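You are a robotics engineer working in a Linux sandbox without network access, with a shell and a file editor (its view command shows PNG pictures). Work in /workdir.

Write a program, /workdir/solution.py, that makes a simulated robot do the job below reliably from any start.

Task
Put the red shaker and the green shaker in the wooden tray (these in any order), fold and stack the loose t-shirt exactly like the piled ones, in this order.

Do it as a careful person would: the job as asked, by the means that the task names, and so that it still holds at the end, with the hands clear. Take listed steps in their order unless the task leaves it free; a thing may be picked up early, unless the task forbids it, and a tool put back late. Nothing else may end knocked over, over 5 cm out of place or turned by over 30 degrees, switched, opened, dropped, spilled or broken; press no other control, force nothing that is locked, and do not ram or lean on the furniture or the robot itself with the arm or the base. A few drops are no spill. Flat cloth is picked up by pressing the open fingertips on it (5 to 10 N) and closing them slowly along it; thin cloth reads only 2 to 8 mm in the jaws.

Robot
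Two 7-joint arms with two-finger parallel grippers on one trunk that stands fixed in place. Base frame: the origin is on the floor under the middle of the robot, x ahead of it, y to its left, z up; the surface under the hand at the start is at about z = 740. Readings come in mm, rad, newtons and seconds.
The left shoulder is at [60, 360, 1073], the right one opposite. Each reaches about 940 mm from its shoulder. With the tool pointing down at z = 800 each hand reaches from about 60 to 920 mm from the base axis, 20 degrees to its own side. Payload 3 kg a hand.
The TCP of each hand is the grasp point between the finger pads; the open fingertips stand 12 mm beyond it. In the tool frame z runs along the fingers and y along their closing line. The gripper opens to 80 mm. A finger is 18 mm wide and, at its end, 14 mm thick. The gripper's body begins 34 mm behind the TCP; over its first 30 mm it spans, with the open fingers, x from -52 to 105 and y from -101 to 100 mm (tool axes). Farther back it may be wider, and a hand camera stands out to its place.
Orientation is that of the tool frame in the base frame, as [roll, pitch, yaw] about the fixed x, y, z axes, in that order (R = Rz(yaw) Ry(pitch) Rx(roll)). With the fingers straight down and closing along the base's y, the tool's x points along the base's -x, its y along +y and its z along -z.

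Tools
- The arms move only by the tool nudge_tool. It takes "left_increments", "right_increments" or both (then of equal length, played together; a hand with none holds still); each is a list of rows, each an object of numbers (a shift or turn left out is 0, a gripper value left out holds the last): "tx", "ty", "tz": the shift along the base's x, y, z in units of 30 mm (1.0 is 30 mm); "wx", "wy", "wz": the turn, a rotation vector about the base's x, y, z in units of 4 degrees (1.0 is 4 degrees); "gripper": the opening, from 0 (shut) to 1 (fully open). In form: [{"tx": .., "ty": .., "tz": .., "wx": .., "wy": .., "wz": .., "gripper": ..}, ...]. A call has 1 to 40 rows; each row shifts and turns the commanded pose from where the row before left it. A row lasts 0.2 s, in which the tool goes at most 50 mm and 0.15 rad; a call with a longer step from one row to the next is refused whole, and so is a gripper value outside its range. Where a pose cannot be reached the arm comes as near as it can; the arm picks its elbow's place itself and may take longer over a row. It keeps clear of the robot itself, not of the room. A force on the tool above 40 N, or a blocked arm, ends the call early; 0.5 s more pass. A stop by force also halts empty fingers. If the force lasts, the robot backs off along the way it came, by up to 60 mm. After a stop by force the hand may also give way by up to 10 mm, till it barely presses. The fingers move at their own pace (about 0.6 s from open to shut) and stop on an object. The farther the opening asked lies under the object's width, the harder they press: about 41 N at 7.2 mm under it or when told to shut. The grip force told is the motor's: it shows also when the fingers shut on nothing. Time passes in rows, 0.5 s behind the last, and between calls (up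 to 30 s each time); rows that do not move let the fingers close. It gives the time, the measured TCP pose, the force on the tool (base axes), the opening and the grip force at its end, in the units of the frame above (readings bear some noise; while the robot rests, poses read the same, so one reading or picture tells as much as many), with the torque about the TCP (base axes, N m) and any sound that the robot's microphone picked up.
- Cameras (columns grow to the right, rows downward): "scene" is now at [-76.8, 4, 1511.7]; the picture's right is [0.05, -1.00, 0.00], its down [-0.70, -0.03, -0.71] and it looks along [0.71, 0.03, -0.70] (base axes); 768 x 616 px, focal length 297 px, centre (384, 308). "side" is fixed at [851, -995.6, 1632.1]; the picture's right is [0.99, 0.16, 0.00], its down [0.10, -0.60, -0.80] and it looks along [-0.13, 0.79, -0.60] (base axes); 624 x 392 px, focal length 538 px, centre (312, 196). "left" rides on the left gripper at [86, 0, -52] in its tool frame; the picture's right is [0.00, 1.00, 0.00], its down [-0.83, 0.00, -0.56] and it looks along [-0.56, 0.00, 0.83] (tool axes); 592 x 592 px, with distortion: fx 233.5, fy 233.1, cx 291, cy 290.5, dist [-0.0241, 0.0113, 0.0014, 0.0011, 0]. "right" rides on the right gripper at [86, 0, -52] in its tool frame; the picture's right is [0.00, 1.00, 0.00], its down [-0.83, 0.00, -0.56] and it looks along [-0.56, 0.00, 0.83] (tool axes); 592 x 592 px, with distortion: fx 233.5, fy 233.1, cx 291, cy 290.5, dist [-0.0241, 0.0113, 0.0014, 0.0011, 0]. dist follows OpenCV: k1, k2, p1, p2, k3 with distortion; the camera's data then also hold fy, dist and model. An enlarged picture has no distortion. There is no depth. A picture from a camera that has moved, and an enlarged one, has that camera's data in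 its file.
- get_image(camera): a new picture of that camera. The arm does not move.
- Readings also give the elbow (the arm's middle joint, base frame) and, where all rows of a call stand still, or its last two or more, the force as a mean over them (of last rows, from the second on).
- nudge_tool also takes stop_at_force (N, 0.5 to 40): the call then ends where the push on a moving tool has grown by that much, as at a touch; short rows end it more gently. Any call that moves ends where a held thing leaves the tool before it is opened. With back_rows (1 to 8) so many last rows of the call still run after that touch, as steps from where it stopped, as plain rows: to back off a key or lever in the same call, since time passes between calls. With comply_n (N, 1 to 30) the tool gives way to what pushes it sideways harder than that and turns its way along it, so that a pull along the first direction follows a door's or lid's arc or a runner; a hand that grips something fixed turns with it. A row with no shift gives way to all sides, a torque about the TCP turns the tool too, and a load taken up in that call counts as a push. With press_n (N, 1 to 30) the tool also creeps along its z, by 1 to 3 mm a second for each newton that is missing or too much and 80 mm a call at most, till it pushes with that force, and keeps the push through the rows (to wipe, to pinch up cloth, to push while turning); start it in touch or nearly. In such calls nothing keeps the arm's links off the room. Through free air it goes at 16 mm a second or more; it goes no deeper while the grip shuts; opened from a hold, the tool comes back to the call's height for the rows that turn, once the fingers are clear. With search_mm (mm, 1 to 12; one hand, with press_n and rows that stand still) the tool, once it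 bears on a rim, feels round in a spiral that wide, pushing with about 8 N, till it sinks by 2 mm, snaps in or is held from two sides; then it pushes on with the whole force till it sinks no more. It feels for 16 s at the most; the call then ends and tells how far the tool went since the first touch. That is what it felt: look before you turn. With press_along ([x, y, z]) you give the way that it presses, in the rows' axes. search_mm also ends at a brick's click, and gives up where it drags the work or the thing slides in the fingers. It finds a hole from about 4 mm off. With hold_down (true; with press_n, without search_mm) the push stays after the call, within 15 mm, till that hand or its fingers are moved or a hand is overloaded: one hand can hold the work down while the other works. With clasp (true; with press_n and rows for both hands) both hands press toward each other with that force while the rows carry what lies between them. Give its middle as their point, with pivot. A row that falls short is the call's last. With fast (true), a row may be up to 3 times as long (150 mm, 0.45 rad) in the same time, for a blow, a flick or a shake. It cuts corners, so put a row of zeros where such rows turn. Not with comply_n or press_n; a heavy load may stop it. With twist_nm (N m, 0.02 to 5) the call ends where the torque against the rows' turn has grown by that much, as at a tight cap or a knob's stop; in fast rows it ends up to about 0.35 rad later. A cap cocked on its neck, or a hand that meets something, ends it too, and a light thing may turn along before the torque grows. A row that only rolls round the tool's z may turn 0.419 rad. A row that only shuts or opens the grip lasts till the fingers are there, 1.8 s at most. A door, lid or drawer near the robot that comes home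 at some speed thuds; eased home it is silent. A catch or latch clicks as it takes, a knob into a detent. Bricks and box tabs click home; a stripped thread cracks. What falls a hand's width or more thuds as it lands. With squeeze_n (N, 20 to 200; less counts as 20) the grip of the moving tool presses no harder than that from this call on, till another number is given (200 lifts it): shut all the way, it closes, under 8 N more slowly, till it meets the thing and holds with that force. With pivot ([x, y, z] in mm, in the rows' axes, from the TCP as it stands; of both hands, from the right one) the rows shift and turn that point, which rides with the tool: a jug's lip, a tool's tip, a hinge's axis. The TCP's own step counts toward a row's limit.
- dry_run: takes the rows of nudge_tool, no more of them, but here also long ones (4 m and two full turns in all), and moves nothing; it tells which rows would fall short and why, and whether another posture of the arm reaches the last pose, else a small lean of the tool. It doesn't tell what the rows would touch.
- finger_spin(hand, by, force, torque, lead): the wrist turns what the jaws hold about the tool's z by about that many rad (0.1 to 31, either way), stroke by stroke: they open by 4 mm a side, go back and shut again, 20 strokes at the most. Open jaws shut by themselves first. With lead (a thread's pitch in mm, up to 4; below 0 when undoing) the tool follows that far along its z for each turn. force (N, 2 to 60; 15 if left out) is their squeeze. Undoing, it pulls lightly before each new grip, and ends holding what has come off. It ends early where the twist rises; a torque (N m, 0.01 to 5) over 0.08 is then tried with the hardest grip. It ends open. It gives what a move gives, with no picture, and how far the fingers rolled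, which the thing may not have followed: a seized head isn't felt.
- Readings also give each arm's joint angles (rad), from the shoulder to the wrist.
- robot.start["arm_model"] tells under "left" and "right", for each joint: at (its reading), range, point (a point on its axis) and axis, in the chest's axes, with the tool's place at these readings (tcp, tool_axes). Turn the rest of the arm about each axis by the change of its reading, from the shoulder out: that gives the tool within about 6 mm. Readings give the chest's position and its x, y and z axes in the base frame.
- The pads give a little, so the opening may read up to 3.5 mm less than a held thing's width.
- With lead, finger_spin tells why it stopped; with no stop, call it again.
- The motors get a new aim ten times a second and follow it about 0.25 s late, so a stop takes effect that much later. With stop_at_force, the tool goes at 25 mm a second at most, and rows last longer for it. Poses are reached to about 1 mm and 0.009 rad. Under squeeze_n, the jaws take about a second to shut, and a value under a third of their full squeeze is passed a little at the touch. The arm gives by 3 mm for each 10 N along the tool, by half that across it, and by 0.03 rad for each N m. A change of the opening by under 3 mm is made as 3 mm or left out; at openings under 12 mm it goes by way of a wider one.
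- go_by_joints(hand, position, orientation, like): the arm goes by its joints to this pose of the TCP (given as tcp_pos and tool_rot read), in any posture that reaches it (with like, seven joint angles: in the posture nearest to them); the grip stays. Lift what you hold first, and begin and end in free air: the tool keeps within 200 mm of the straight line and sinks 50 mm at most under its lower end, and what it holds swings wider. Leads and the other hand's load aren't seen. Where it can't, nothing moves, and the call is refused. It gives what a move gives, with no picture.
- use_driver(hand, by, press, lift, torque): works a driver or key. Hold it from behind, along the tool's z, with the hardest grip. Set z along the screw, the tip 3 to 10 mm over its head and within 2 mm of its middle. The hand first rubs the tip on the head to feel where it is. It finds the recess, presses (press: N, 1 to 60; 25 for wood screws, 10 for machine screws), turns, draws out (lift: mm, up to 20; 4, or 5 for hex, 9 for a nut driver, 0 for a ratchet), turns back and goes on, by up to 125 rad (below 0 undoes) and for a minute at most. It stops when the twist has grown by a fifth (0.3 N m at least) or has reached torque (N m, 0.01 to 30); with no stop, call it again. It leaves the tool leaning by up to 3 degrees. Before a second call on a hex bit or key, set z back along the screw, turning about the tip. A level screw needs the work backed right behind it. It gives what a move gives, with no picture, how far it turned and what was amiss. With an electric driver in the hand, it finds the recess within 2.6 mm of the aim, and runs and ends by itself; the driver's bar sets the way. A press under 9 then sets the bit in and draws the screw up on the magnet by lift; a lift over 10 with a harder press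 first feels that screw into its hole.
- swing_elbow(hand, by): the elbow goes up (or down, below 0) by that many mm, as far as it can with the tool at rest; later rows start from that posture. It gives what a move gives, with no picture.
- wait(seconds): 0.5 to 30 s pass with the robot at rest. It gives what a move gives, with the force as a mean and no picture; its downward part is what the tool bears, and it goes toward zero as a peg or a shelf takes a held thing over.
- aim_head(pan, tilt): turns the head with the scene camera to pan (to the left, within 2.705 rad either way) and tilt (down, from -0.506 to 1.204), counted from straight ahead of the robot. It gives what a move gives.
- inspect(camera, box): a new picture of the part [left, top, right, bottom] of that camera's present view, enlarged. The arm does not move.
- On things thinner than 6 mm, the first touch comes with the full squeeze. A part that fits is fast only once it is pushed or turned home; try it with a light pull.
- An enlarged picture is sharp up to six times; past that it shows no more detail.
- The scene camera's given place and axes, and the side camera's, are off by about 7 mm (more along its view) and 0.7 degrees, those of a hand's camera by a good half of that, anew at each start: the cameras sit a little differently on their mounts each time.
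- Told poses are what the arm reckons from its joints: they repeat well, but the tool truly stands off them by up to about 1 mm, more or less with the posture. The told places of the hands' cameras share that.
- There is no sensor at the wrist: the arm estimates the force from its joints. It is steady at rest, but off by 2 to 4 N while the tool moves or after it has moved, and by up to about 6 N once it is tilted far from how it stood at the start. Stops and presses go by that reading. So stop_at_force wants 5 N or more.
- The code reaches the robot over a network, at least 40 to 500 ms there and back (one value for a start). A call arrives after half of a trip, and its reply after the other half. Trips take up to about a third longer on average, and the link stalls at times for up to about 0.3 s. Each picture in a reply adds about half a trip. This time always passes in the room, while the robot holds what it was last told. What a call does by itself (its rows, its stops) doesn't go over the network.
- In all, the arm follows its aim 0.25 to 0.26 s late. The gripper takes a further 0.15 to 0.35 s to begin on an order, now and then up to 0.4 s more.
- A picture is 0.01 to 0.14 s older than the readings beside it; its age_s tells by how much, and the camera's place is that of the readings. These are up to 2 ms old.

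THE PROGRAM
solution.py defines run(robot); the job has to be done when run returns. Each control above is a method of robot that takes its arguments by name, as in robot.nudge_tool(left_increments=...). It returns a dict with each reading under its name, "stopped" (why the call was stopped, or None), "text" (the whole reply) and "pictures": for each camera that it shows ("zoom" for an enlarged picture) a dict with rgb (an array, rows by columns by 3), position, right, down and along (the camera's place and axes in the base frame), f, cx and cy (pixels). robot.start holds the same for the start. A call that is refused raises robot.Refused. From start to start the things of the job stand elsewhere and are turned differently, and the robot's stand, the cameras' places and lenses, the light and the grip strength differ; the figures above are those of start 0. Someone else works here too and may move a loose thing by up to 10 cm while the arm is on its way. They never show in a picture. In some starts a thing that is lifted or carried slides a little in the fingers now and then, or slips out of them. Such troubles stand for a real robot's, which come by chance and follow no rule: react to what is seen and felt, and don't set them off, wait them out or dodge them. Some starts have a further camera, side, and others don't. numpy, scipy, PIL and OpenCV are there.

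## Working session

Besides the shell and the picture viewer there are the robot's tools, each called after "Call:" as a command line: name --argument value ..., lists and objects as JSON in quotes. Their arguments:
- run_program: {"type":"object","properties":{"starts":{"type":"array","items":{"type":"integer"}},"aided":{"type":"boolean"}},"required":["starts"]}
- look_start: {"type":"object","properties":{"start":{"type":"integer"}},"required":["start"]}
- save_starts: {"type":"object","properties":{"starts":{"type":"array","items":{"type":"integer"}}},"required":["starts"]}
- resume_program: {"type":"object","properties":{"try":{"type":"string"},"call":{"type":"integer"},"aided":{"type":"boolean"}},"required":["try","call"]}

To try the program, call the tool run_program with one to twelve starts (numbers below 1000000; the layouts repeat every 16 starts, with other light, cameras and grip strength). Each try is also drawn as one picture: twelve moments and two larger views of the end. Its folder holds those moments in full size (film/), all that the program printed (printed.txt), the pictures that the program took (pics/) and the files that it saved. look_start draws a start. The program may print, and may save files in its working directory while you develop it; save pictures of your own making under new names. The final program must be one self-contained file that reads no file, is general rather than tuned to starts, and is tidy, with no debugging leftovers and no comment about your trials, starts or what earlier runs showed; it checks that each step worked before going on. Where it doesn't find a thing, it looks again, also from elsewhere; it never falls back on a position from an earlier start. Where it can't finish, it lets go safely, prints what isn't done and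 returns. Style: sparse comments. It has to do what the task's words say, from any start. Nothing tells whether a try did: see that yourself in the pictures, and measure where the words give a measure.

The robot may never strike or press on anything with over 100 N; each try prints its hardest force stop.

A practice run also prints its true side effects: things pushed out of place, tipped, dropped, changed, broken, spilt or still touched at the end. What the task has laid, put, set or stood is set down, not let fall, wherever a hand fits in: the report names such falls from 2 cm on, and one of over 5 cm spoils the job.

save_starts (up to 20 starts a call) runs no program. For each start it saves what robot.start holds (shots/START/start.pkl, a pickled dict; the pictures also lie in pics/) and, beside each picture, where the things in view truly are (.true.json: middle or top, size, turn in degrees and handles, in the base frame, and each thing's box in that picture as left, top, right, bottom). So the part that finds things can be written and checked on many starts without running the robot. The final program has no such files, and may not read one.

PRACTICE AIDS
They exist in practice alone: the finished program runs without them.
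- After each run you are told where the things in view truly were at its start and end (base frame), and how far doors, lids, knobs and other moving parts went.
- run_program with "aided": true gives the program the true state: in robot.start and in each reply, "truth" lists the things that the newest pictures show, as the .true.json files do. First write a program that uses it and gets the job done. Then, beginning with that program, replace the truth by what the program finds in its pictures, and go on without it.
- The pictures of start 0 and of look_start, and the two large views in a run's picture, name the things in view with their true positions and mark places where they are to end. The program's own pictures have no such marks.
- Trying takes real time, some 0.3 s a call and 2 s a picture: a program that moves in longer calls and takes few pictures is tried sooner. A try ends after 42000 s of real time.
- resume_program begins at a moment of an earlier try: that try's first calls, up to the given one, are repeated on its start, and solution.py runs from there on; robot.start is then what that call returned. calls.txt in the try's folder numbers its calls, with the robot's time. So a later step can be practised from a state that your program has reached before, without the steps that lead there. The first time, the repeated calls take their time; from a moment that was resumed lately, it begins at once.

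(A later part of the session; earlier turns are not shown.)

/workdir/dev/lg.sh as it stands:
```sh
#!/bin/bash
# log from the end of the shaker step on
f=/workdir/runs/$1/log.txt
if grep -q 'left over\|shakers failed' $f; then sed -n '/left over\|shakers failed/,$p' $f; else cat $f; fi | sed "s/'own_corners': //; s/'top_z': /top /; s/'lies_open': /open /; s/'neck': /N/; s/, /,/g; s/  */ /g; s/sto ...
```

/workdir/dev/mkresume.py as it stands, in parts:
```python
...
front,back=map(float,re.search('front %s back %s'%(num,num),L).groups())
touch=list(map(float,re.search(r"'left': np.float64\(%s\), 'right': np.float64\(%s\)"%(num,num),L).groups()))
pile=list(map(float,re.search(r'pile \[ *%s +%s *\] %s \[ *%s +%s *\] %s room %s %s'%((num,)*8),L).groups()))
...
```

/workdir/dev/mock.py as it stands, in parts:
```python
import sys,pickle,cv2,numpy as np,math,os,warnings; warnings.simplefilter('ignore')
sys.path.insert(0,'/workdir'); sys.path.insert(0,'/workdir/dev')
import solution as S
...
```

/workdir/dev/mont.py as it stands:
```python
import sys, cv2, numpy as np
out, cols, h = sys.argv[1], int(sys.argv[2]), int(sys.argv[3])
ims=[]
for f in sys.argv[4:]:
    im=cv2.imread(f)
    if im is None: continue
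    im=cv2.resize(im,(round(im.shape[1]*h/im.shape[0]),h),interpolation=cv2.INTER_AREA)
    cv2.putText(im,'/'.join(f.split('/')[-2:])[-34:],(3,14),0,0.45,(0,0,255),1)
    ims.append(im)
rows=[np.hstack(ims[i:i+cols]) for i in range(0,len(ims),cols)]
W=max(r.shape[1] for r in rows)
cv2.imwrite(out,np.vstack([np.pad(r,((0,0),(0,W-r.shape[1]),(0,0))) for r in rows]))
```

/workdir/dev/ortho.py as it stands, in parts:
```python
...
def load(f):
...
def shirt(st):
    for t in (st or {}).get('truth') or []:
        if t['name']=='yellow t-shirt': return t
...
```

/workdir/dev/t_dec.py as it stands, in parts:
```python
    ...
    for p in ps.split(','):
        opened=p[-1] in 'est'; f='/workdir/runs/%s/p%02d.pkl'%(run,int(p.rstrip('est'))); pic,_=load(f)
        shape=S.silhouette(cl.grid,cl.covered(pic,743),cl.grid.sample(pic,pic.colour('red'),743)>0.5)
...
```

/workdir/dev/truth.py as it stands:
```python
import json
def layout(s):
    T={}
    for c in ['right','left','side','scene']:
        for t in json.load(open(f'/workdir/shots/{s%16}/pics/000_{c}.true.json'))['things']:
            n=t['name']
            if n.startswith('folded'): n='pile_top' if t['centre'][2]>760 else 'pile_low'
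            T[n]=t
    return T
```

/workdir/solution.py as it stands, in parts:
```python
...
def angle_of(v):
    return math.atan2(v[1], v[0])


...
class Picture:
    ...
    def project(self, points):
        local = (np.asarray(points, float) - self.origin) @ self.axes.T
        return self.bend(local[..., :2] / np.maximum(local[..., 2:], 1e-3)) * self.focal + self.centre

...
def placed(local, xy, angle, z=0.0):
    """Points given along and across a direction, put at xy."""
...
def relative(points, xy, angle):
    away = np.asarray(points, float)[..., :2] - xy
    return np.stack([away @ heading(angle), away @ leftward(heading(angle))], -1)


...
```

View /workdir/tmp/m.png

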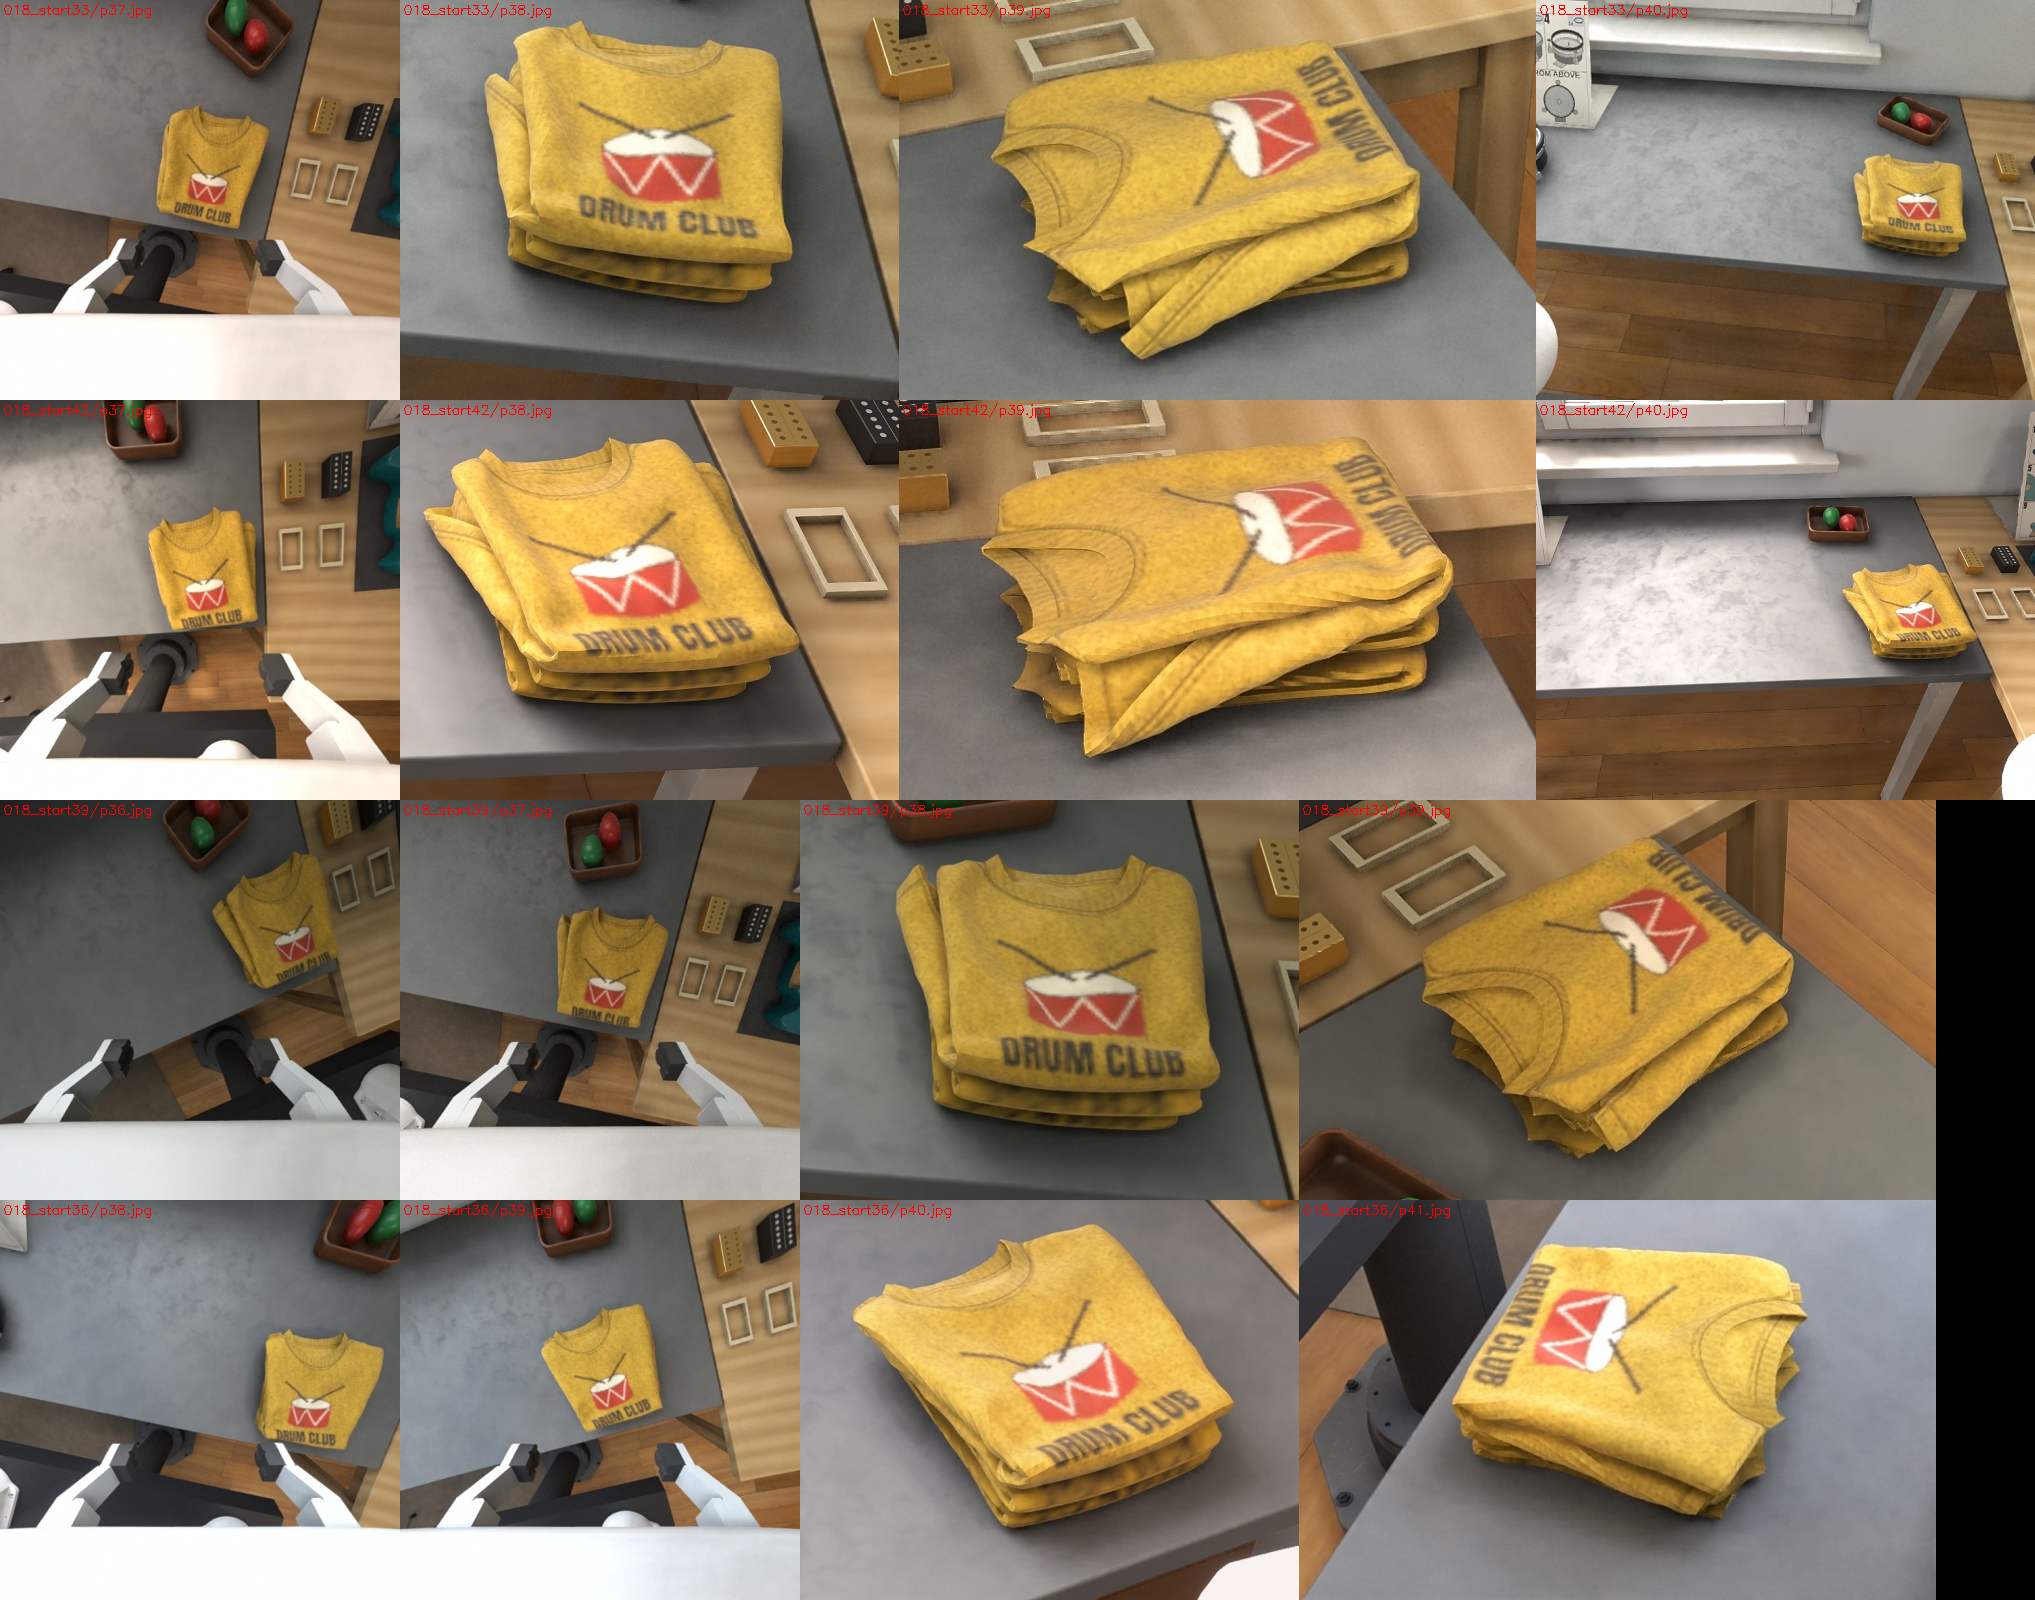

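```bash
cd /workdir && python dev/mont.py tmp/m.png 4 400 runs/018_start33/p3{3,5}.jpg runs/018_start42/p3{3,5}.jpg runs/018_start39/p3{3,5}.jpg runs/018_start36/p3{3,7}.jpg; ls runs/014_start0/*.jpg | tail -8; for s in 014_start0 014_start15 014_start2 014_start11 015_start0 015_start15 015_start4 017_start13; do echo == $s; dev/lg.sh $s 260 | grep 'widths\|stacking\|stack \|end \[' | sed 's/np.float64//g' | tail -4; dev/lg.sh $s 200 | grep ' p[0-9][0-9] ' | tail -1; done
```

```text
runs/014_start0/p34.jpg
runs/014_start0/p35.jpg
runs/014_start0/p36.jpg
runs/014_start0/p37.jpg
runs/014_start0/p38.jpg
runs/014_start0/p39.jpg
runs/014_start0/p40.jpg
runs/014_start0/p41.jpg
== 014_start0
[313.3|4421] widths [(10,(-92.0),(105.0)),(65,(-92.0),(94.0)),(120,(-90.0),(86.0)),(175,(-87.0),(84.0)),(230,(-86.0),(84.0)),(285,(-82.0),(8
[343.5|4840] stacking drag 50 span 122.13952715863705 {'left': 54,'right': 54}
[380.7|5430] stack [ 3.87 -1.87] 0.01 [5.11 2.8 ] height 26.0 mark [-38.49 -12.42] [ 17.3 -12.88] beyond 21 [18. 20. 20. 16. 3. 9. 14. 15. 16. 17. 15. 10. 18. 19. 19. 20.]
[380.7|5428] p40 scene {top 815,[[687,-167,789],[678,-270,787],[646,-208,789],[642,-280,799]],open 0.29,N[708,-243,783]}
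== 014_start15
[405.5|6242] widths [(10,(-92.0),(94.0)),(65,(-92.0),(91.0)),(120,(-90.0),(88.0)),(175,(-88.0),(88.0)),(230,(-86.0),(85.0)),(285,(-84.0),(86
[437.0|6714] stacking drag 50 span 126.4205522711673 {'left': 54,'right': 54}
[477.9|7366] stack [ 3.98 -1.17] 0.06 [7.04 5.07] height 26.0 mark [-44.69 -4.88] [11.01 -5.33] beyond 34 [20. 17. 27. 33. 34. 7. 11. 13. 12. 18. 20. 16. 10. 13. 18. 24.]
[477.9|7363] p45 scene {top 816,[[534,-318,788],[525,-430,791],[494,-397,792],[513,-414,803]],open 0.29,N[559,-392,783]}
== 014_start2
[441.4|7005] widths [(10,(-86.0),(92.0)),(65,(-88.0),(89.0)),(120,(-90.0),(86.0)),(175,(-89.0),(82.0)),(230,(-85.0),(82.0)),(285,(-83.0),(87
[468.3|7306] stacking drag 50 span 127.46636458330005 {'left': 48,'right': 48}
[514.0|7564] stack [ 0.55 -0.32] -0.00 [0.54 0.01] height -1.0 mark [-54.46 0.17] [ 0.08 -0.2 ] beyond 4 [ 1. 0. -0. 1. 0. -7. -5. -2. 4. -0. -1. -2. 2. -0. 1. -0.]
[514.0|7562] p47 scene {top 807,[[561,287,742],[488,173,744],[538,155,741],[455,99,744]],open 0.26,N[530,43,742]}
== 014_start11
[639.2|9730] p47 scene {top 763,[[738,428,755],[464,488,742],[621,197,741],[767,106,756]],open 0.75,N[533,55,746]}
== 015_start0
[16.0|53] p11 right {top 813,[[747,167,741],[721,229,741],[704,268,745],[786,95,741]],open 0.24,N[745,290,741]}
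== 015_start15
[21.3|65] p11 right {top 813,[[558,26,741],[521,82,741],[497,116,745],[610,-38,741]],open 0.24,N[533,146,741]}
== 015_start4
[26.0|75] p11 right {top 813,[[599,-180,741],[555,-129,741],[527,-98,745],[659,-236,741]],open 0.24,N[558,-63,741]}
== 017_start13
[360.0|3366] widths [(10,(-97.0),(109.0)),(65,(-101.0),(99.0)),(120,(-104.0),(94.0)),(175,(-96.0),(91.0)),(230,(-94.0),(89.0)),(285,(-90.0),
[378.9|3624] stacking drag 40 span 136.51272719351243 {'left': 54,'right': 54}
[417.1|4013] stack [ 3.51 -2.83] 0.01 [3.19 7.19] height 29.0 mark [-39.42 10.15] [16.2 9.22] beyond 18 [ 6. 10. 9. 9. 9. 2. 3. 1. 2. 5. 8. 8. 18. 6. 2. 11.]
[425.8|4038] end [{'name': 'yellow t-shirt','centre': [495.0,-429.0,794.0],'corners': [[402.0,-332.0,806.0],[392.0,-512.0,804.0],[584.0,-528.0,783.0],[596.0,-327.0,774.0]],top 830.0},{'name': 'folded yellow t-shirt','centre': [498.0,-425.0,771.0],'size': [189.
[425.8|4037] p47 scene {top 830,[[603,-341,781],[568,-533,785],[547,-495,794],[526,-469,808]],open 0.3,N[602,-429,786]}
```

View /workdir/tmp/m.png

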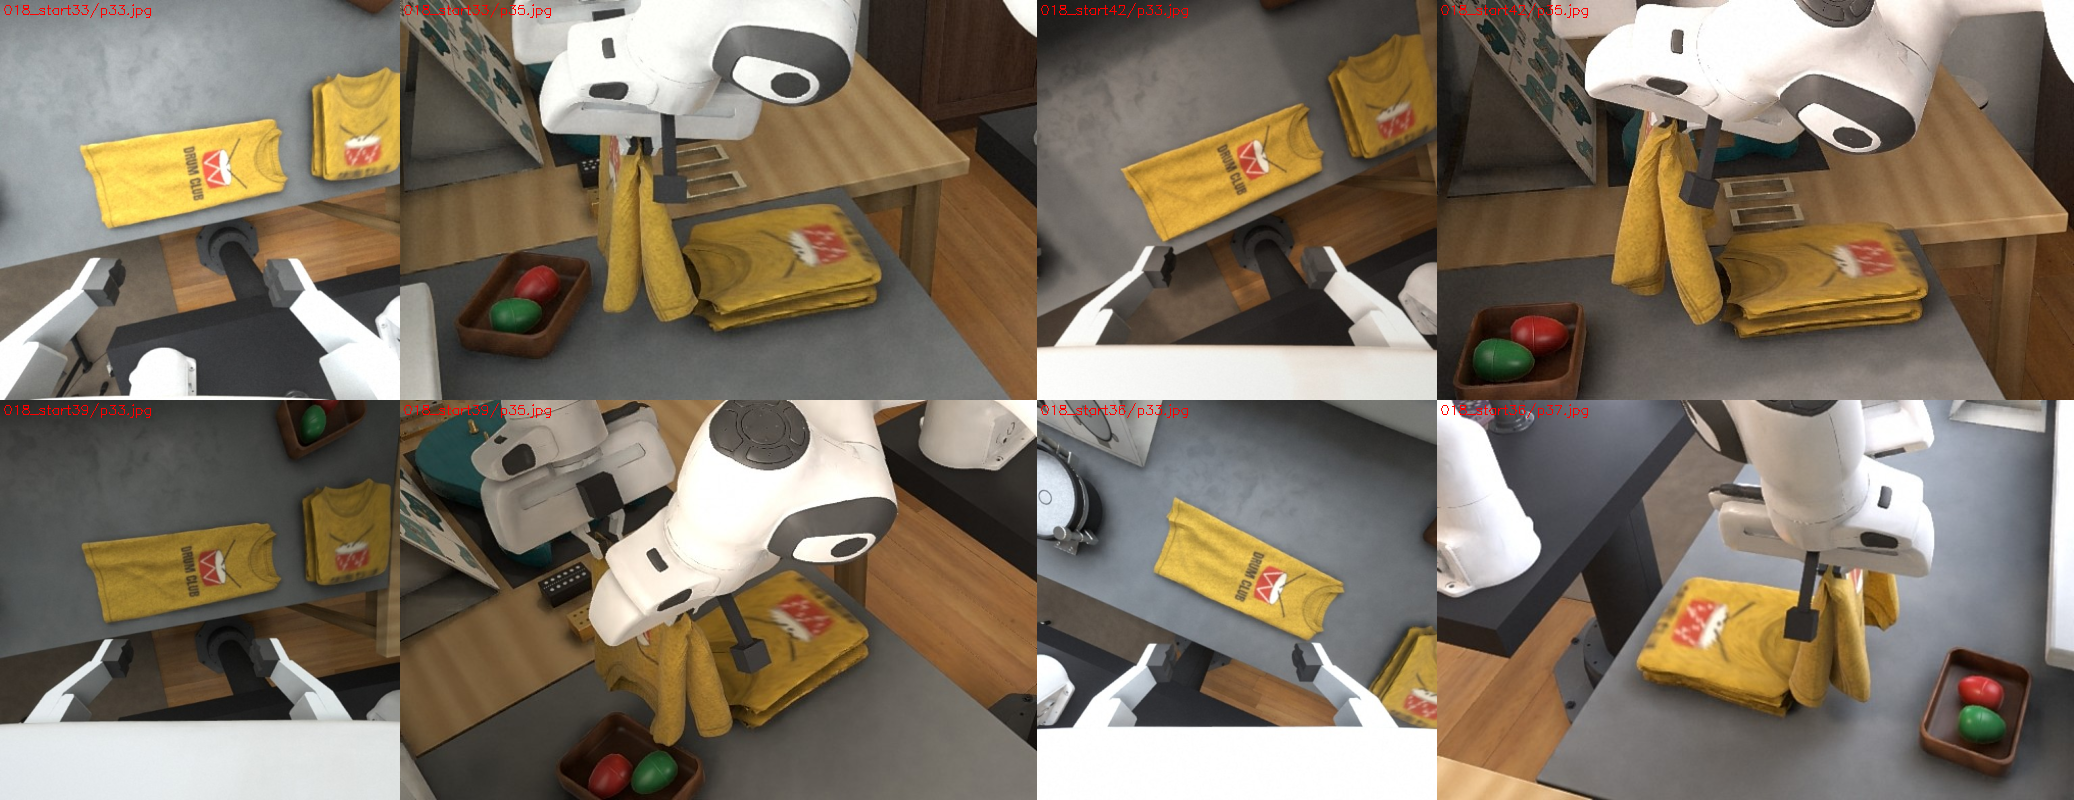

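```bash
cd /workdir && cat dev/ortho.py && stat -c '%y %n' runs/018_start*/log.txt runs/018_start*/film.png runs/018_start*/p01.pkl && python - <<'E'
import pickle
d=pickle.load(open('/workdir/runs/018_start36/p40.pkl','rb'))
for t in d[1]['truth']:
    if 'shirt' in t['name']: print(t)
E
```

```text
import sys,pickle,cv2,numpy as np
sys.path.insert(0,'/workdir')
import solution as S
def load(f):
    d=pickle.load(open(f,'rb'))
    st=mount=None
    if isinstance(d,tuple):
        if len(d)==4: d,st,cam,mount=d
        else: d=d[0]
    p=S.Picture(d)
    if mount is not None: p=p.corrected(mount)
    return p,st
def shirt(st):
    for t in (st or {}).get('truth') or []:
        if t['name']=='yellow t-shirt': return t
def ortho(f,lo,hi,cell=1.0,z=742,step=50,marks=True):
    p,st=load(f); g=S.Grid(lo,hi,cell)
    im=np.dstack([g.sample(p,p.rgb[...,k],z) for k in (2,1,0)]).clip(0,255).astype(np.uint8)[::-1,::-1].copy()
    px=lambda xy:(int(round(g.shape[1]-1-g.index(xy)[1])),int(round(g.shape[0]-1-g.index(xy)[0])))
    for x in range(int(np.ceil(lo[0]/step))*step,int(hi[0]),step):
        for y in range(int(np.ceil(lo[1]/step))*step,int(hi[1]),step): cv2.circle(im,px((x,y)),1,(0,0,255) if x%100==0 and y%100==0 else (255,255,255),-1)
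        if x%100==0: cv2.putText(im,str(x),(0,px((x,0))[1]+4),0,0.4,(0,0,255),1)
    for y in range(int(np.ceil(lo[1]/100))*100,int(hi[1]),100): cv2.putText(im,str(y),(px((0,y))[0]-12,im.shape[0]-3),0,0.4,(0,0,255),1)
    t=shirt(st)
    if t and marks:
        for n,q in zip('ABCDN',t['own_corners']+[t['neck']]):
            cv2.circle(im,px(q),3,(255,0,0),-1); cv2.putText(im,n,tuple(np.add(px(q),4).tolist()),0,0.5,(255,0,0),2)
    return im,px
if __name__=='__main__':
    a=sys.argv
    lo=[float(a[3]),float(a[4])]; hi=[float(a[5]),float(a[6])]; cell=float(a[2]); cols=int(a[1])
    ims=[]
    for f in a[7:]:
        im,_=ortho(f,lo,hi,cell); cv2.putText(im,'/'.join(f.split('/')[-2:]),(30,14),0,0.45,(0,0,255),1); ims.append(im)
    while len(ims)%cols: ims.append(ims[0]*0)
    cv2.imwrite('/workdir/tmp/m.png',np.vstack([np.hstack(ims[i:i+cols]) for i in range(0,len(ims),cols)]))
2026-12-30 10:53:18.551135367 +0000 runs/018_start33/log.txt
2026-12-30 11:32:55.299028630 +0000 runs/018_start36/log.txt
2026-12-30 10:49:07.879146624 +0000 runs/018_start39/log.txt
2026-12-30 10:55:58.287128194 +0000 runs/018_start42/log.txt
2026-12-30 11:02:52.395109596 +0000 runs/018_start43/log.txt
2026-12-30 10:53:20.935135260 +0000 runs/018_start44/log.txt
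1970-01-01 00:00:00.000000000 +0000 runs/018_start33/film.png
1970-01-01 00:00:00.000000000 +0000 runs/018_start36/film.png
1970-01-01 00:00:00.000000000 +0000 runs/018_start39/film.png
1970-01-01 00:00:00.000000000 +0000 runs/018_start42/film.png
1970-01-01 00:00:00.000000000 +0000 runs/018_start43/film.png
1970-01-01 00:00:00.000000000 +0000 runs/018_start44/film.png
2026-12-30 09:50:26.792044155 +0000 runs/018_start33/p01.pkl
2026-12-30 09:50:36.942825471 +0000 runs/018_start36/p01.pkl
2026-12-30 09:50:31.946787586 +0000 runs/018_start39/p01.pkl
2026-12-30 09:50:33.367875814 +0000 runs/018_start42/p01.pkl
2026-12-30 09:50:32.570732019 +0000 runs/018_start43/p01.pkl
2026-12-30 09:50:34.440472152 +0000 runs/018_start44/p01.pkl
{'name': 'yellow t-shirt', 'centre': [504.0, -436.0, 793.0], 'corners': [[396.0, -359.0, 808.0], [404.0, -521.0, 804.0], [611.0, -530.0, 797.0], [601.0, -322.0, 786.0]], 'top_z': 816.0, 'own_corners': [[605.0, -332.0, 789.0], [604.0, -511.0, 784.0], [576.0, -406.0, 792.0], [547.0, -463.0, 797.0]], 'lies_open': 0.31, 'neck': [609.0, -410.0, 783.0]}
{'name': 'folded yellow t-shirt', 'centre': [504.0, -433.0, 771.0], 'size': [189.0, 229.0, 21.0], 'yaw': -89.0, 'tilt': 0, 'foot_top_z': [761.0, 782.0]}
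{'name': 'folded yellow t-shirt', 'centre': [516.0, -432.0, 750.0], 'size': [189.0, 229.0, 21.0], 'yaw': -89.0, 'tilt': 0, 'foot_top_z': [738.0, 762.0]}
```

```bash
cd /workdir && cat > dev/stk.py <<'E'
import sys,pickle,cv2,numpy as np,math,glob,re
sys.path.insert(0,'/workdir/dev'); sys.path.insert(0,'/workdir')
import solution as S
from ortho import load,shirt
from truth import layout
# stk.py cols RUN_startS:p,p : views of the stack in the true frame of the pile
def view(f,z=797,cell=0.8):
    p,st=load(f); k=int(f.split('start')[1].split('/')[0].split('_')[0])%16
    T=[t for t in st.get('truth') or [] if t['name'].startswith('folded') and t['centre'][2]>760] or [layout(k)['pile_top']]
    c,a=np.array(T[0]['centre'][:2]),math.radians(T[0]['yaw']+90)
    u,v=np.meshgrid(np.arange(150,-150,-cell),np.arange(150,-150,-cell),indexing='ij')
    q=p.project(S.placed(np.dstack([u,v,0*u+z]),c,a)).astype(np.float32)
    im=cv2.remap(p.rgb[...,::-1].copy(),q[...,0],q[...,1],cv2.INTER_CUBIC)
    px=lambda l:(int((150-l[1])/cell),int((150-l[0])/cell))
    cv2.rectangle(im,px((114.5,94.5)),px((-114.5,-94.5)),(255,255,255),1)
    t=shirt(st); txt=''
    if t:
        for n,w in zip('ABCDN',t['own_corners']+[t['neck']]): cv2.putText(im,n,px(S.relative(w,c,a)),0,0.5,(255,0,0),2); cv2.circle(im,px(S.relative(w,c,a)),2,(255,0,0),-1)
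        for w in t['corners']: cv2.circle(im,px(S.relative(w,c,a)),3,(0,160,0),-1)
        txt=' top %d'%t['top_z']
        print(f[-22:],'corners',[np.append(S.relative(w,c,a),w[2]).round().astype(int).tolist() for w in t['corners']],'A,B,N',[np.append(S.relative(w,c,a),w[2]).round().astype(int).tolist() for w in t['own_corners'][:2]+[t['neck']]],txt)
    cv2.putText(im,f.split('runs/')[1][:-4].replace('start','')+txt,(3,14),0,0.45,(0,0,255),1)
    return im
if __name__=='__main__':
    cols=int(sys.argv[1]); ims=[view('/workdir/runs/%s/p%02d.pkl'%(a.split(':')[0],int(p))) for a in sys.argv[2:] for p in a.split(':')[1].split(',')]
    while len(ims)%cols: ims.append(ims[0]*0)
    cv2.imwrite('/workdir/tmp/m.png',np.vstack([np.hstack(ims[i:i+cols]) for i in range(0,len(ims),cols)]))
E
dev/lg.sh 014_start0 60 | grep ' p[34][0-9] ' | tail -5; dev/lg.sh 014_start15 60 | grep ' p[34][0-9] ' | tail -4; python dev/stk.py 4 018_start33:22,37 018_start42:37 018_start39:37 018_start36:38,39 014_start0:39 014_start15:44
```

```text
[313.3|4421] p34 scene {top 763,[[662,354,742],[570,356,742]
[319.5|4440] p35 left {top 763,[[662,354,742],[570,356,742],
[367.7|5384] p38 right {top 815,[[687,-167,789],[678,-270,78
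[376.7|5414] p39 right {top 815,[[687,-167,789],[678,-270,78
[380.7|5428] p40 scene {top 815,[[687,-167,789],[678,-270,78
[412.2|6263] p40 right {top 761,[[617,196,742],[545,176,749]
[464.3|7321] p43 right {top 816,[[534,-318,788],[525,-430,79
[473.7|7349] p44 right {top 816,[[534,-318,788],[525,-430,79
[477.9|7363] p45 scene {top 816,[[534,-318,788],[525,-430,79
ns/018_start33/p22.pkl corners [[-62, 333, 763], [100, 287, 747], [73, 495, 748], [-84, 449, 745]] A,B,N [[35, 384, 741], [13, 447, 741], [40, 507, 741]]  top 813
ns/018_start33/p37.pkl corners [[-101, -89, 804], [106, -99, 791], [80, 120, 750], [-91, 98, 788]] A,B,N [[80, 120, 750], [96, -46, 787], [113, -1, 782]]  top 813
ns/018_start42/p37.pkl corners [[-112, 76, 801], [-104, -93, 802], [80, -102, 786], [89, 122, 747]] A,B,N [[83, 116, 742], [90, -51, 789], [104, 21, 784]]  top 812
ns/018_start39/p37.pkl corners [[-103, 84, 801], [-104, -83, 806], [95, -102, 799], [87, 115, 771]] A,B,N [[94, 101, 803], [101, -51, 788], [107, -15, 785]]  top 814
ns/018_start36/p38.pkl corners [[-107, 76, 808], [-102, -86, 804], [105, -99, 797], [99, 109, 786]] A,B,N [[103, 99, 789], [99, -80, 784], [105, 21, 783]]  top 816
ns/018_start36/p39.pkl corners [[-107, 76, 808], [-102, -86, 804], [105, -99, 797], [99, 109, 786]] A,B,N [[103, 99, 789], [99, -80, 784], [105, 21, 783]]  top 816
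uns/014_start0/p39.pkl corners [[-112, -81, 799], [95, -102, 779], [102, 91, 798], [-105, 82, 801]] A,B,N [[83, 69, 789], [82, -34, 787], [110, -5, 783]]  top 815
ns/014_start15/p44.pkl corners [[-102, 86, 792], [-107, -87, 806], [109, -84, 796], [90, 115, 795]] A,B,N [[91, 76, 788], [71, -35, 791], [109, 0, 783]]  top 816
```

View /workdir/tmp/m.png

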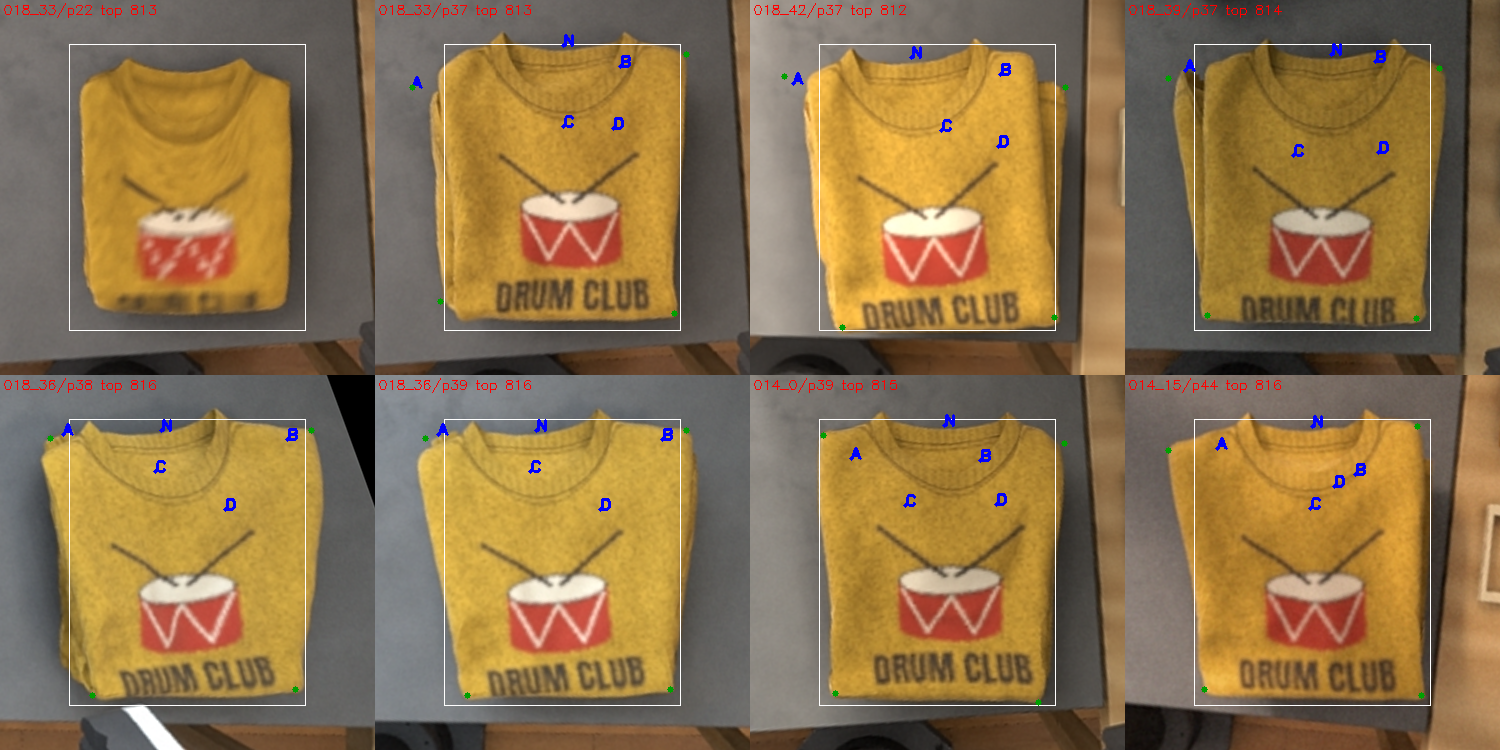

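```bash
cd /workdir && cat > dev/hangt.py <<'E'
import sys,pickle,numpy as np,math,glob
sys.path.insert(0,'/workdir/dev'); sys.path.insert(0,'/workdir')
import solution as S
from scipy.spatial.transform import Rotation as R
np.set_printoptions(linewidth=200)
for a in sys.argv[1:]:
  for p in a.split(':')[1].split(','):
    d=pickle.load(open('/workdir/runs/%s/p%02d.pkl'%(a.split(':')[0],int(p)),'rb')); st=d[1]
    t=[t for t in st['truth'] if t['name']=='yellow t-shirt'][0]
    L,Rr=(np.array(st[h+'_tcp_pos'])+R.from_euler('xyz',st[h+'_tool_rot']).apply([0,0,12]) for h in S.HANDS)
    m=(L+Rr)/2; ang=S.angle_of(L-Rr)-math.pi/2
    f=lambda w:np.append(S.relative(w,m[:2],ang),w[2]-m[2]).round().astype(int).tolist()
    print(a[:12],p,d[2],'span %.0f z %.0f'%(math.dist(L,Rr),m[2]),'ABCDN',[f(w) for w in t['own_corners']+[t['neck']]],'corners',[f(w) for w in t['corners']])
E
python dev/hangt.py 018_start33:35 018_start42:35 018_start39:35 018_start36:37 014_start0:37 014_start15:42 017_start13:39,40; grep -n "over pile" -A3 runs/014_start0/log.txt | cut -c1-150; grep -n "def stack" -A45 runs/014_start0/solution.py | grep -n "peel\|turn\|begin\|end\|span" 
```

```text
018_start33: 35 side span 133 z 977 ABCDN [[-5, 105, -190], [1, -33, -196], [-18, 4, -162], [22, -40, -134], [21, 4, -203]] corners [[-46, -73, -182], [34, -87, -196], [48, 84, -170], [-43, 99, -176]]
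018_start42: 35 side span 131 z 978 ABCDN [[-14, 99, -204], [-6, -47, -193], [-20, -6, -148], [15, -50, -121], [18, 25, -193]] corners [[-54, -76, -178], [10, -88, -27], [67, 61, -171], [-30, 95, -185]]
018_start39: 35 side span 129 z 978 ABCDN [[7, 73, -200], [7, -36, -206], [-24, 11, -147], [18, -49, -115], [28, -8, -194]] corners [[-28, 91, -173], [-39, -68, -196], [53, -83, -183], [52, 79, -175]]
018_start36: 37 side span 126 z 977 ABCDN [[-3, 79, -208], [-9, -69, -198], [-17, 25, -165], [6, -25, -133], [2, 25, -193]] corners [[-46, -85, -182], [42, -81, -179], [59, 65, -161], [-29, 82, -189]]
014_start0:3 37 side span 123 z 978 ABCDN [[3, 63, -181], [-11, -27, -185], [-18, 32, -156], [11, -45, -137], [22, -1, -203]] corners [[-37, -86, -167], [26, -88, -176], [58, 75, -184], [-18, 79, -152]]
014_start15: 42 side span 128 z 977 ABCDN [[-8, 57, -192], [-11, -41, -177], [-24, 9, -152], [18, -25, -148], [28, -7, -204]] corners [[-40, 77, -182], [-34, -88, -180], [37, -85, -193], [44, 88, -183]]
017_start13: 39 side span 138 z 978 ABCDN [[1, 75, -202], [-24, -94, -180], [-11, -56, -153], [22, -40, -113], [7, 9, -190]] corners [[-52, -86, -158], [45, -74, -148], [55, 67, -160], [-38, 92, -161]]
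017_start13: 40 right span 823 z 1067 ABCDN [[139, -561, -286], [78, -746, -282], [62, -705, -273], [45, -677, -259], [126, -648, -281]] corners [[-59, -524, -261], [-94, -701, -263], [94, -743, -284], [134, -546, -293]]
132:[349.7|5070] over pile l[ 762. -174.  989.] o6.3 f13 F[-1.3 -0.5 -1.6] r[ 757. -307.  988.] o7.0 f15 F[-0.6  2.9  0.8]
133-[349.7|5077] p36 side {'top_z': 998, 'own_corners': [[767, -179, 797], [753, -268, 793], [746, -210, 821], [772, -288, 841]], 'lies_open': 0.09, '
134-[349.7|5088] p37 side {'top_z': 998, 'own_corners': [[768, -179, 797], [749, -268, 793], [745, -209, 822], [769, -287, 841]], 'lies_open': 0.09, '
135-[353.3|5250] on pile l[ 512. -156.  812.] o6.3 f14 F[ 2.5 -0.1 -0.6] r[ 502. -288.  810.] o7.0 f15 F[3.4 1.8 3. ]
11:1509-            return False
17:1515-            return False
19:1517-        middle, span, way = cloth.middle(), cloth.span() + 9, heading(fit.angle)
21:1519-        drag = next((d for d in range(V.get('drag2', 50), 0, -5) if cloth.reaches(self.over_pile(d, span, bite)[0])), 0)
22:1520-        begin, end = self.over_pile(drag, span, bite)
23:1521-        peel = [cloth.level(middle + go * way, cloth.line, span, z, speed=speed)
26:1524-        goal = [*((begin['left'] + begin['right'])[:2] / 2), self.pile.angle + NORTH]
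27:1525-        turn = [cloth.level(v[:2], v[2], span, self.pile.height + self.length, speed=150) for v in np.linspace(start, goal, 5)[1:-1]]
28:1526-        log('stacking drag', drag, 'span', span, bites)  # DEV
29:1527-        if not cloth.carry(*peel, *turn, begin, {'rows': 2}):
30:1528-            return False
32:1530-        if not cloth.carry(end):
33:1531-            return False
38:1536-        if V.get('accept') and not stack: return True  # DEV
41:1539-            return True
43:1541-        return False
```

```bash
cd /workdir && for s in 33 42 39 36 44; do echo == $s; dev/lg.sh 018_start$s 200 | grep -v 'travel\|follow' | grep 'variant\|limit\|stopped' | head -5;  dev/lg.sh 018_start$s 200 | grep -v 'travel\|follow' | grep -B1 -A4 '] ends' | head -6 | sed 's/array//g; s/np.float64//g'; dev/lg.sh 018_start$s 900 | grep -o "pile .*room.*\|'print'.*\| print \[.*" | head -3; done
```

```text
== 33
[100.2|308] variant {'rounds': 6,'hem': 8,'slope': 1.15}
[174.6|1453] left told [771.5 427.38 769.8 -1.58 0. 0. ] off [-15.2 -0.68 11.2 0. -0. -0. ] stopped in row 15 (left hand): the held thing left the tool; the commanded pose is now the measured one []
[174.6|1453] right told [771.5 -43.02 770.2 1.57 0. 0. ] off [-15.5 -1.98 12.8 -0. 0. 0. ] stopped in row 15 (left hand): the held thing left the tool; the commanded pose is now the measured one []
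[148.0|956] p26 scene {top 787,[[645,202,762],[556,65,744],[576,69,741],[597,463,761]],open 0.35,N[607,269,742]}
[148.0|956] ends [([648.,474.]),([635.,514.]),([649.,428.]),([659.,337.]),([713.,155.]),([500.,143.]),([559., 60.])]
[156.8|1008] down l[628. 480. 759.] o46.3 f0 F[ 0.2 -0.3 3.9] r[563. 74. 760.] o39.8 f0 F[ 0.8 -0.5 -0.8]
[158.5|1051] pressed {'left': (5.0),'right': (3.3)} l[628. 480. 757.] o46.3 f0 F[0.9 0.7 6.9] r[563. 74. 756.] o39.6 f0 F[-1. -2.1 6.3]
[164.4|1251] shut [] l[629. 481. 756.] o0.7 f30 F[-1.1 0.5 7.1] r[564. 74. 756.] o3.4 f6 F[ 0.5 -0.2 6.9]
[170.9|1377] taut 409.0776304222465 -> 490.0 l[ 426. 436. 1121.] o0.4 f31 F[ 0.4 -2.2 2. ] r[ 426. -54. 1122.] o3.2 f5 F[ 0.9 0.4 -0.2]
pile [ 602.64 -208.12] -0.06840642650747578 [99.92 89.63] 35.0 room -112.81984124791607 591.3479659584874 mark [-56. 0.77]
 print [262.31 -1.03] beyond 7
== 42
[114.1|341] variant {'rounds': 6,'hem': 8}
[171.5|1096] p26 scene {top 790,[[639,70,783],[513,-60,742],[611,-58,742],[596,335,762]],open 0.39,N[639,174,747]}
[171.5|1096] ends [([601.,384.]),([642.,351.]),([676.,143.]),([670., 22.]),([463., 11.]),([611.,-64.]),([517.,-67.])]
[181.6|1150] down l[604. 364. 759.] o46.2 f0 F[-1.5 1.1 -1.8] r[520. -53. 759.] o39.9 f0 F[ 1.1 -0.1 0.6]
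[183.7|1198] pressed {'left': (1.7),'right': (2.2)} l[604. 364. 754.] o46.4 f1 F[-0.3 0.6 6.1] r[520. -53. 754.] o40.1 f1 F[-1.6 -1.1 8.3]
[189.9|1358] shut [] l[604. 365. 755.] o3.6 f21 F[-2.1 0.6 7. ] r[520. -53. 754.] o3.4 f5 F[-0.9 0. 7. ]
[196.6|1522] taut 422.90961110603837 -> 490.0 l[ 427. 295. 1123.] o3.6 f21 F[-1.9 -1.2 -1.6] r[ 426. -195. 1122.] o3.1 f6 F[0.1 1.3 0.9]
pile [ 586.9 -345.5] 0.018115448798877623 [100.13 89.33] 36.0 room -254.62165904836405 483.22053854607566 mark [-55.51 1.29]
 print [259.64 13.58] beyond 12
== 39
[93.9|292] variant {'rounds': 6,'hem': 8}
[142.8|935] p26 scene {top 792,[[619,271,742],[565,79,742],[560,135,741],[613,497,749]],open 0.38,N[535,336,769]}
[142.8|936] ends [([631.,541.]),([654.,505.]),([490.,338.]),([690.,224.]),([518.,136.]),([568., 79.])]
[152.5|980] down l[625. 523. 760.] o46.0 f0 F[ 0.1 -1.1 0.8] r[573. 92. 759.] o39.6 f0 F[ 1.4 -0.5 1.5]
[154.3|1016] right told [572.53 92.44 759.2 1.45 0. 0. ] off [ 0.07 0.06 -6.8 0. 0. -0. ] []
[154.3|1016] pressed {'left': (2.1),'right': (0.2)} l[625. 523. 755.] o46.1 f0 F[-0.1 -1. 6.9] r[573. 92. 752.] o39.6 f0 F[-1. -2.6 6.4]
[158.3|1119] shut ['right'] l[626. 523. 755.] o3.8 f41 F[-1. -0.3 6.4] r[572. 92. 755.] o3.0 f41 F[ 2. -1.2 0.3]
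pile [ 601.17 -182.7 ] 0.02316655109319519 [99.21 88.48] 37.0 room -92.26987503351373 635.1971794713514 mark [-55.1 1.26]
 print [259.52 4.47] beyond 7
== 36
[103.5|324] variant {'rounds': 6,'hem': 8}
[155.3|1013] p26 scene {top 794,[[514,-49,742],[491,-227,741],[426,-190,741],[496,156,748]],open 0.41,N[451,15,742]}
[155.3|1013] ends [([509.,192.]),([ 388.,-177.]),([ 439.,-209.]),([ 511.,-237.])]
[163.4|1053] down l[504. 173. 760.] o45.9 f0 F[-1.4 0.6 1.1] r[ 507. -224. 760.] o39.7 f0 F[-0.4 -0.6 0.9]
[165.3|1090] left told [504.53 172.69 759.3 -1.57 0. -0. ] off [-0.43 0.01 -7.2 0. -0. 0. ] []
[165.3|1090] pressed {'left': (-0.2),'right': (3.6)} l[504. 173. 752.] o45.9 f0 F[-2.3 0.5 2.1] r[ 507. -224. 756.] o39.7 f0 F[ 1.6 -0.7 7.3]
[171.5|1256] shut ['left'] l[505. 173. 756.] o4.9 f22 F[0. 1.6 0.6] r[ 508. -223. 756.] o3.5 f23 F[-1.3 1.4 7.4]
pile [ 503.62 -554.74] -0.007884106552578398 [99.89 89.43] 34.0 room -464.73987148919866 285.26012851080134 mark [-55.33 -0.37]
 print [261.86 10.3 ] beyond 14
 print [261.9 11.11] beyond 13
== 44
[113.0|339] variant {'rounds': 6,'hem': 8,'slope': 1.15}
[164.8|1015] p26 scene {top 794,[[617,157,776],[536,36,742],[640,54,741],[595,421,766]],open 0.36,N[618,243,741]}
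[164.8|1015] ends [([615.,473.]),([654.,303.]),([689.,117.]),([469.,113.]),([647., 50.]),([536., 30.])]
[174.5|1068] down l[610. 454. 760.] o46.5 f0 F[0.1 0.3 1.2] r[538. 44. 760.] o40.0 f0 F[-0.6 0.8 0.9]
[176.4|1113] pressed {'left': (2.5),'right': (2.2)} l[611. 454. 755.] o46.5 f0 F[-1.2 1.8 6.4] r[539. 44. 755.] o40.0 f0 F[-1. -1. 5.7]
[182.4|1304] shut [] l[611. 454. 755.] o2.0 f46 F[-1.6 0.5 6.6] r[539. 45. 755.] o2.8 f7 F[-0.7 -0.2 7.2]
[189.1|1444] taut 412.8264654398108 -> 490.0 l[ 424. 420. 1122.] o2.0 f45 F[ 0. -0.2 -0.7] r[ 424. -68. 1122.] o2.8 f6 F[-1.2 2.4 0.6]
pile [ 598.53 -261.24] 0.03253196965442182 [100.07 89.6 ] 35.0 room -168.88445272149693 581.1155472785031 mark [-54.91 2.42]
```

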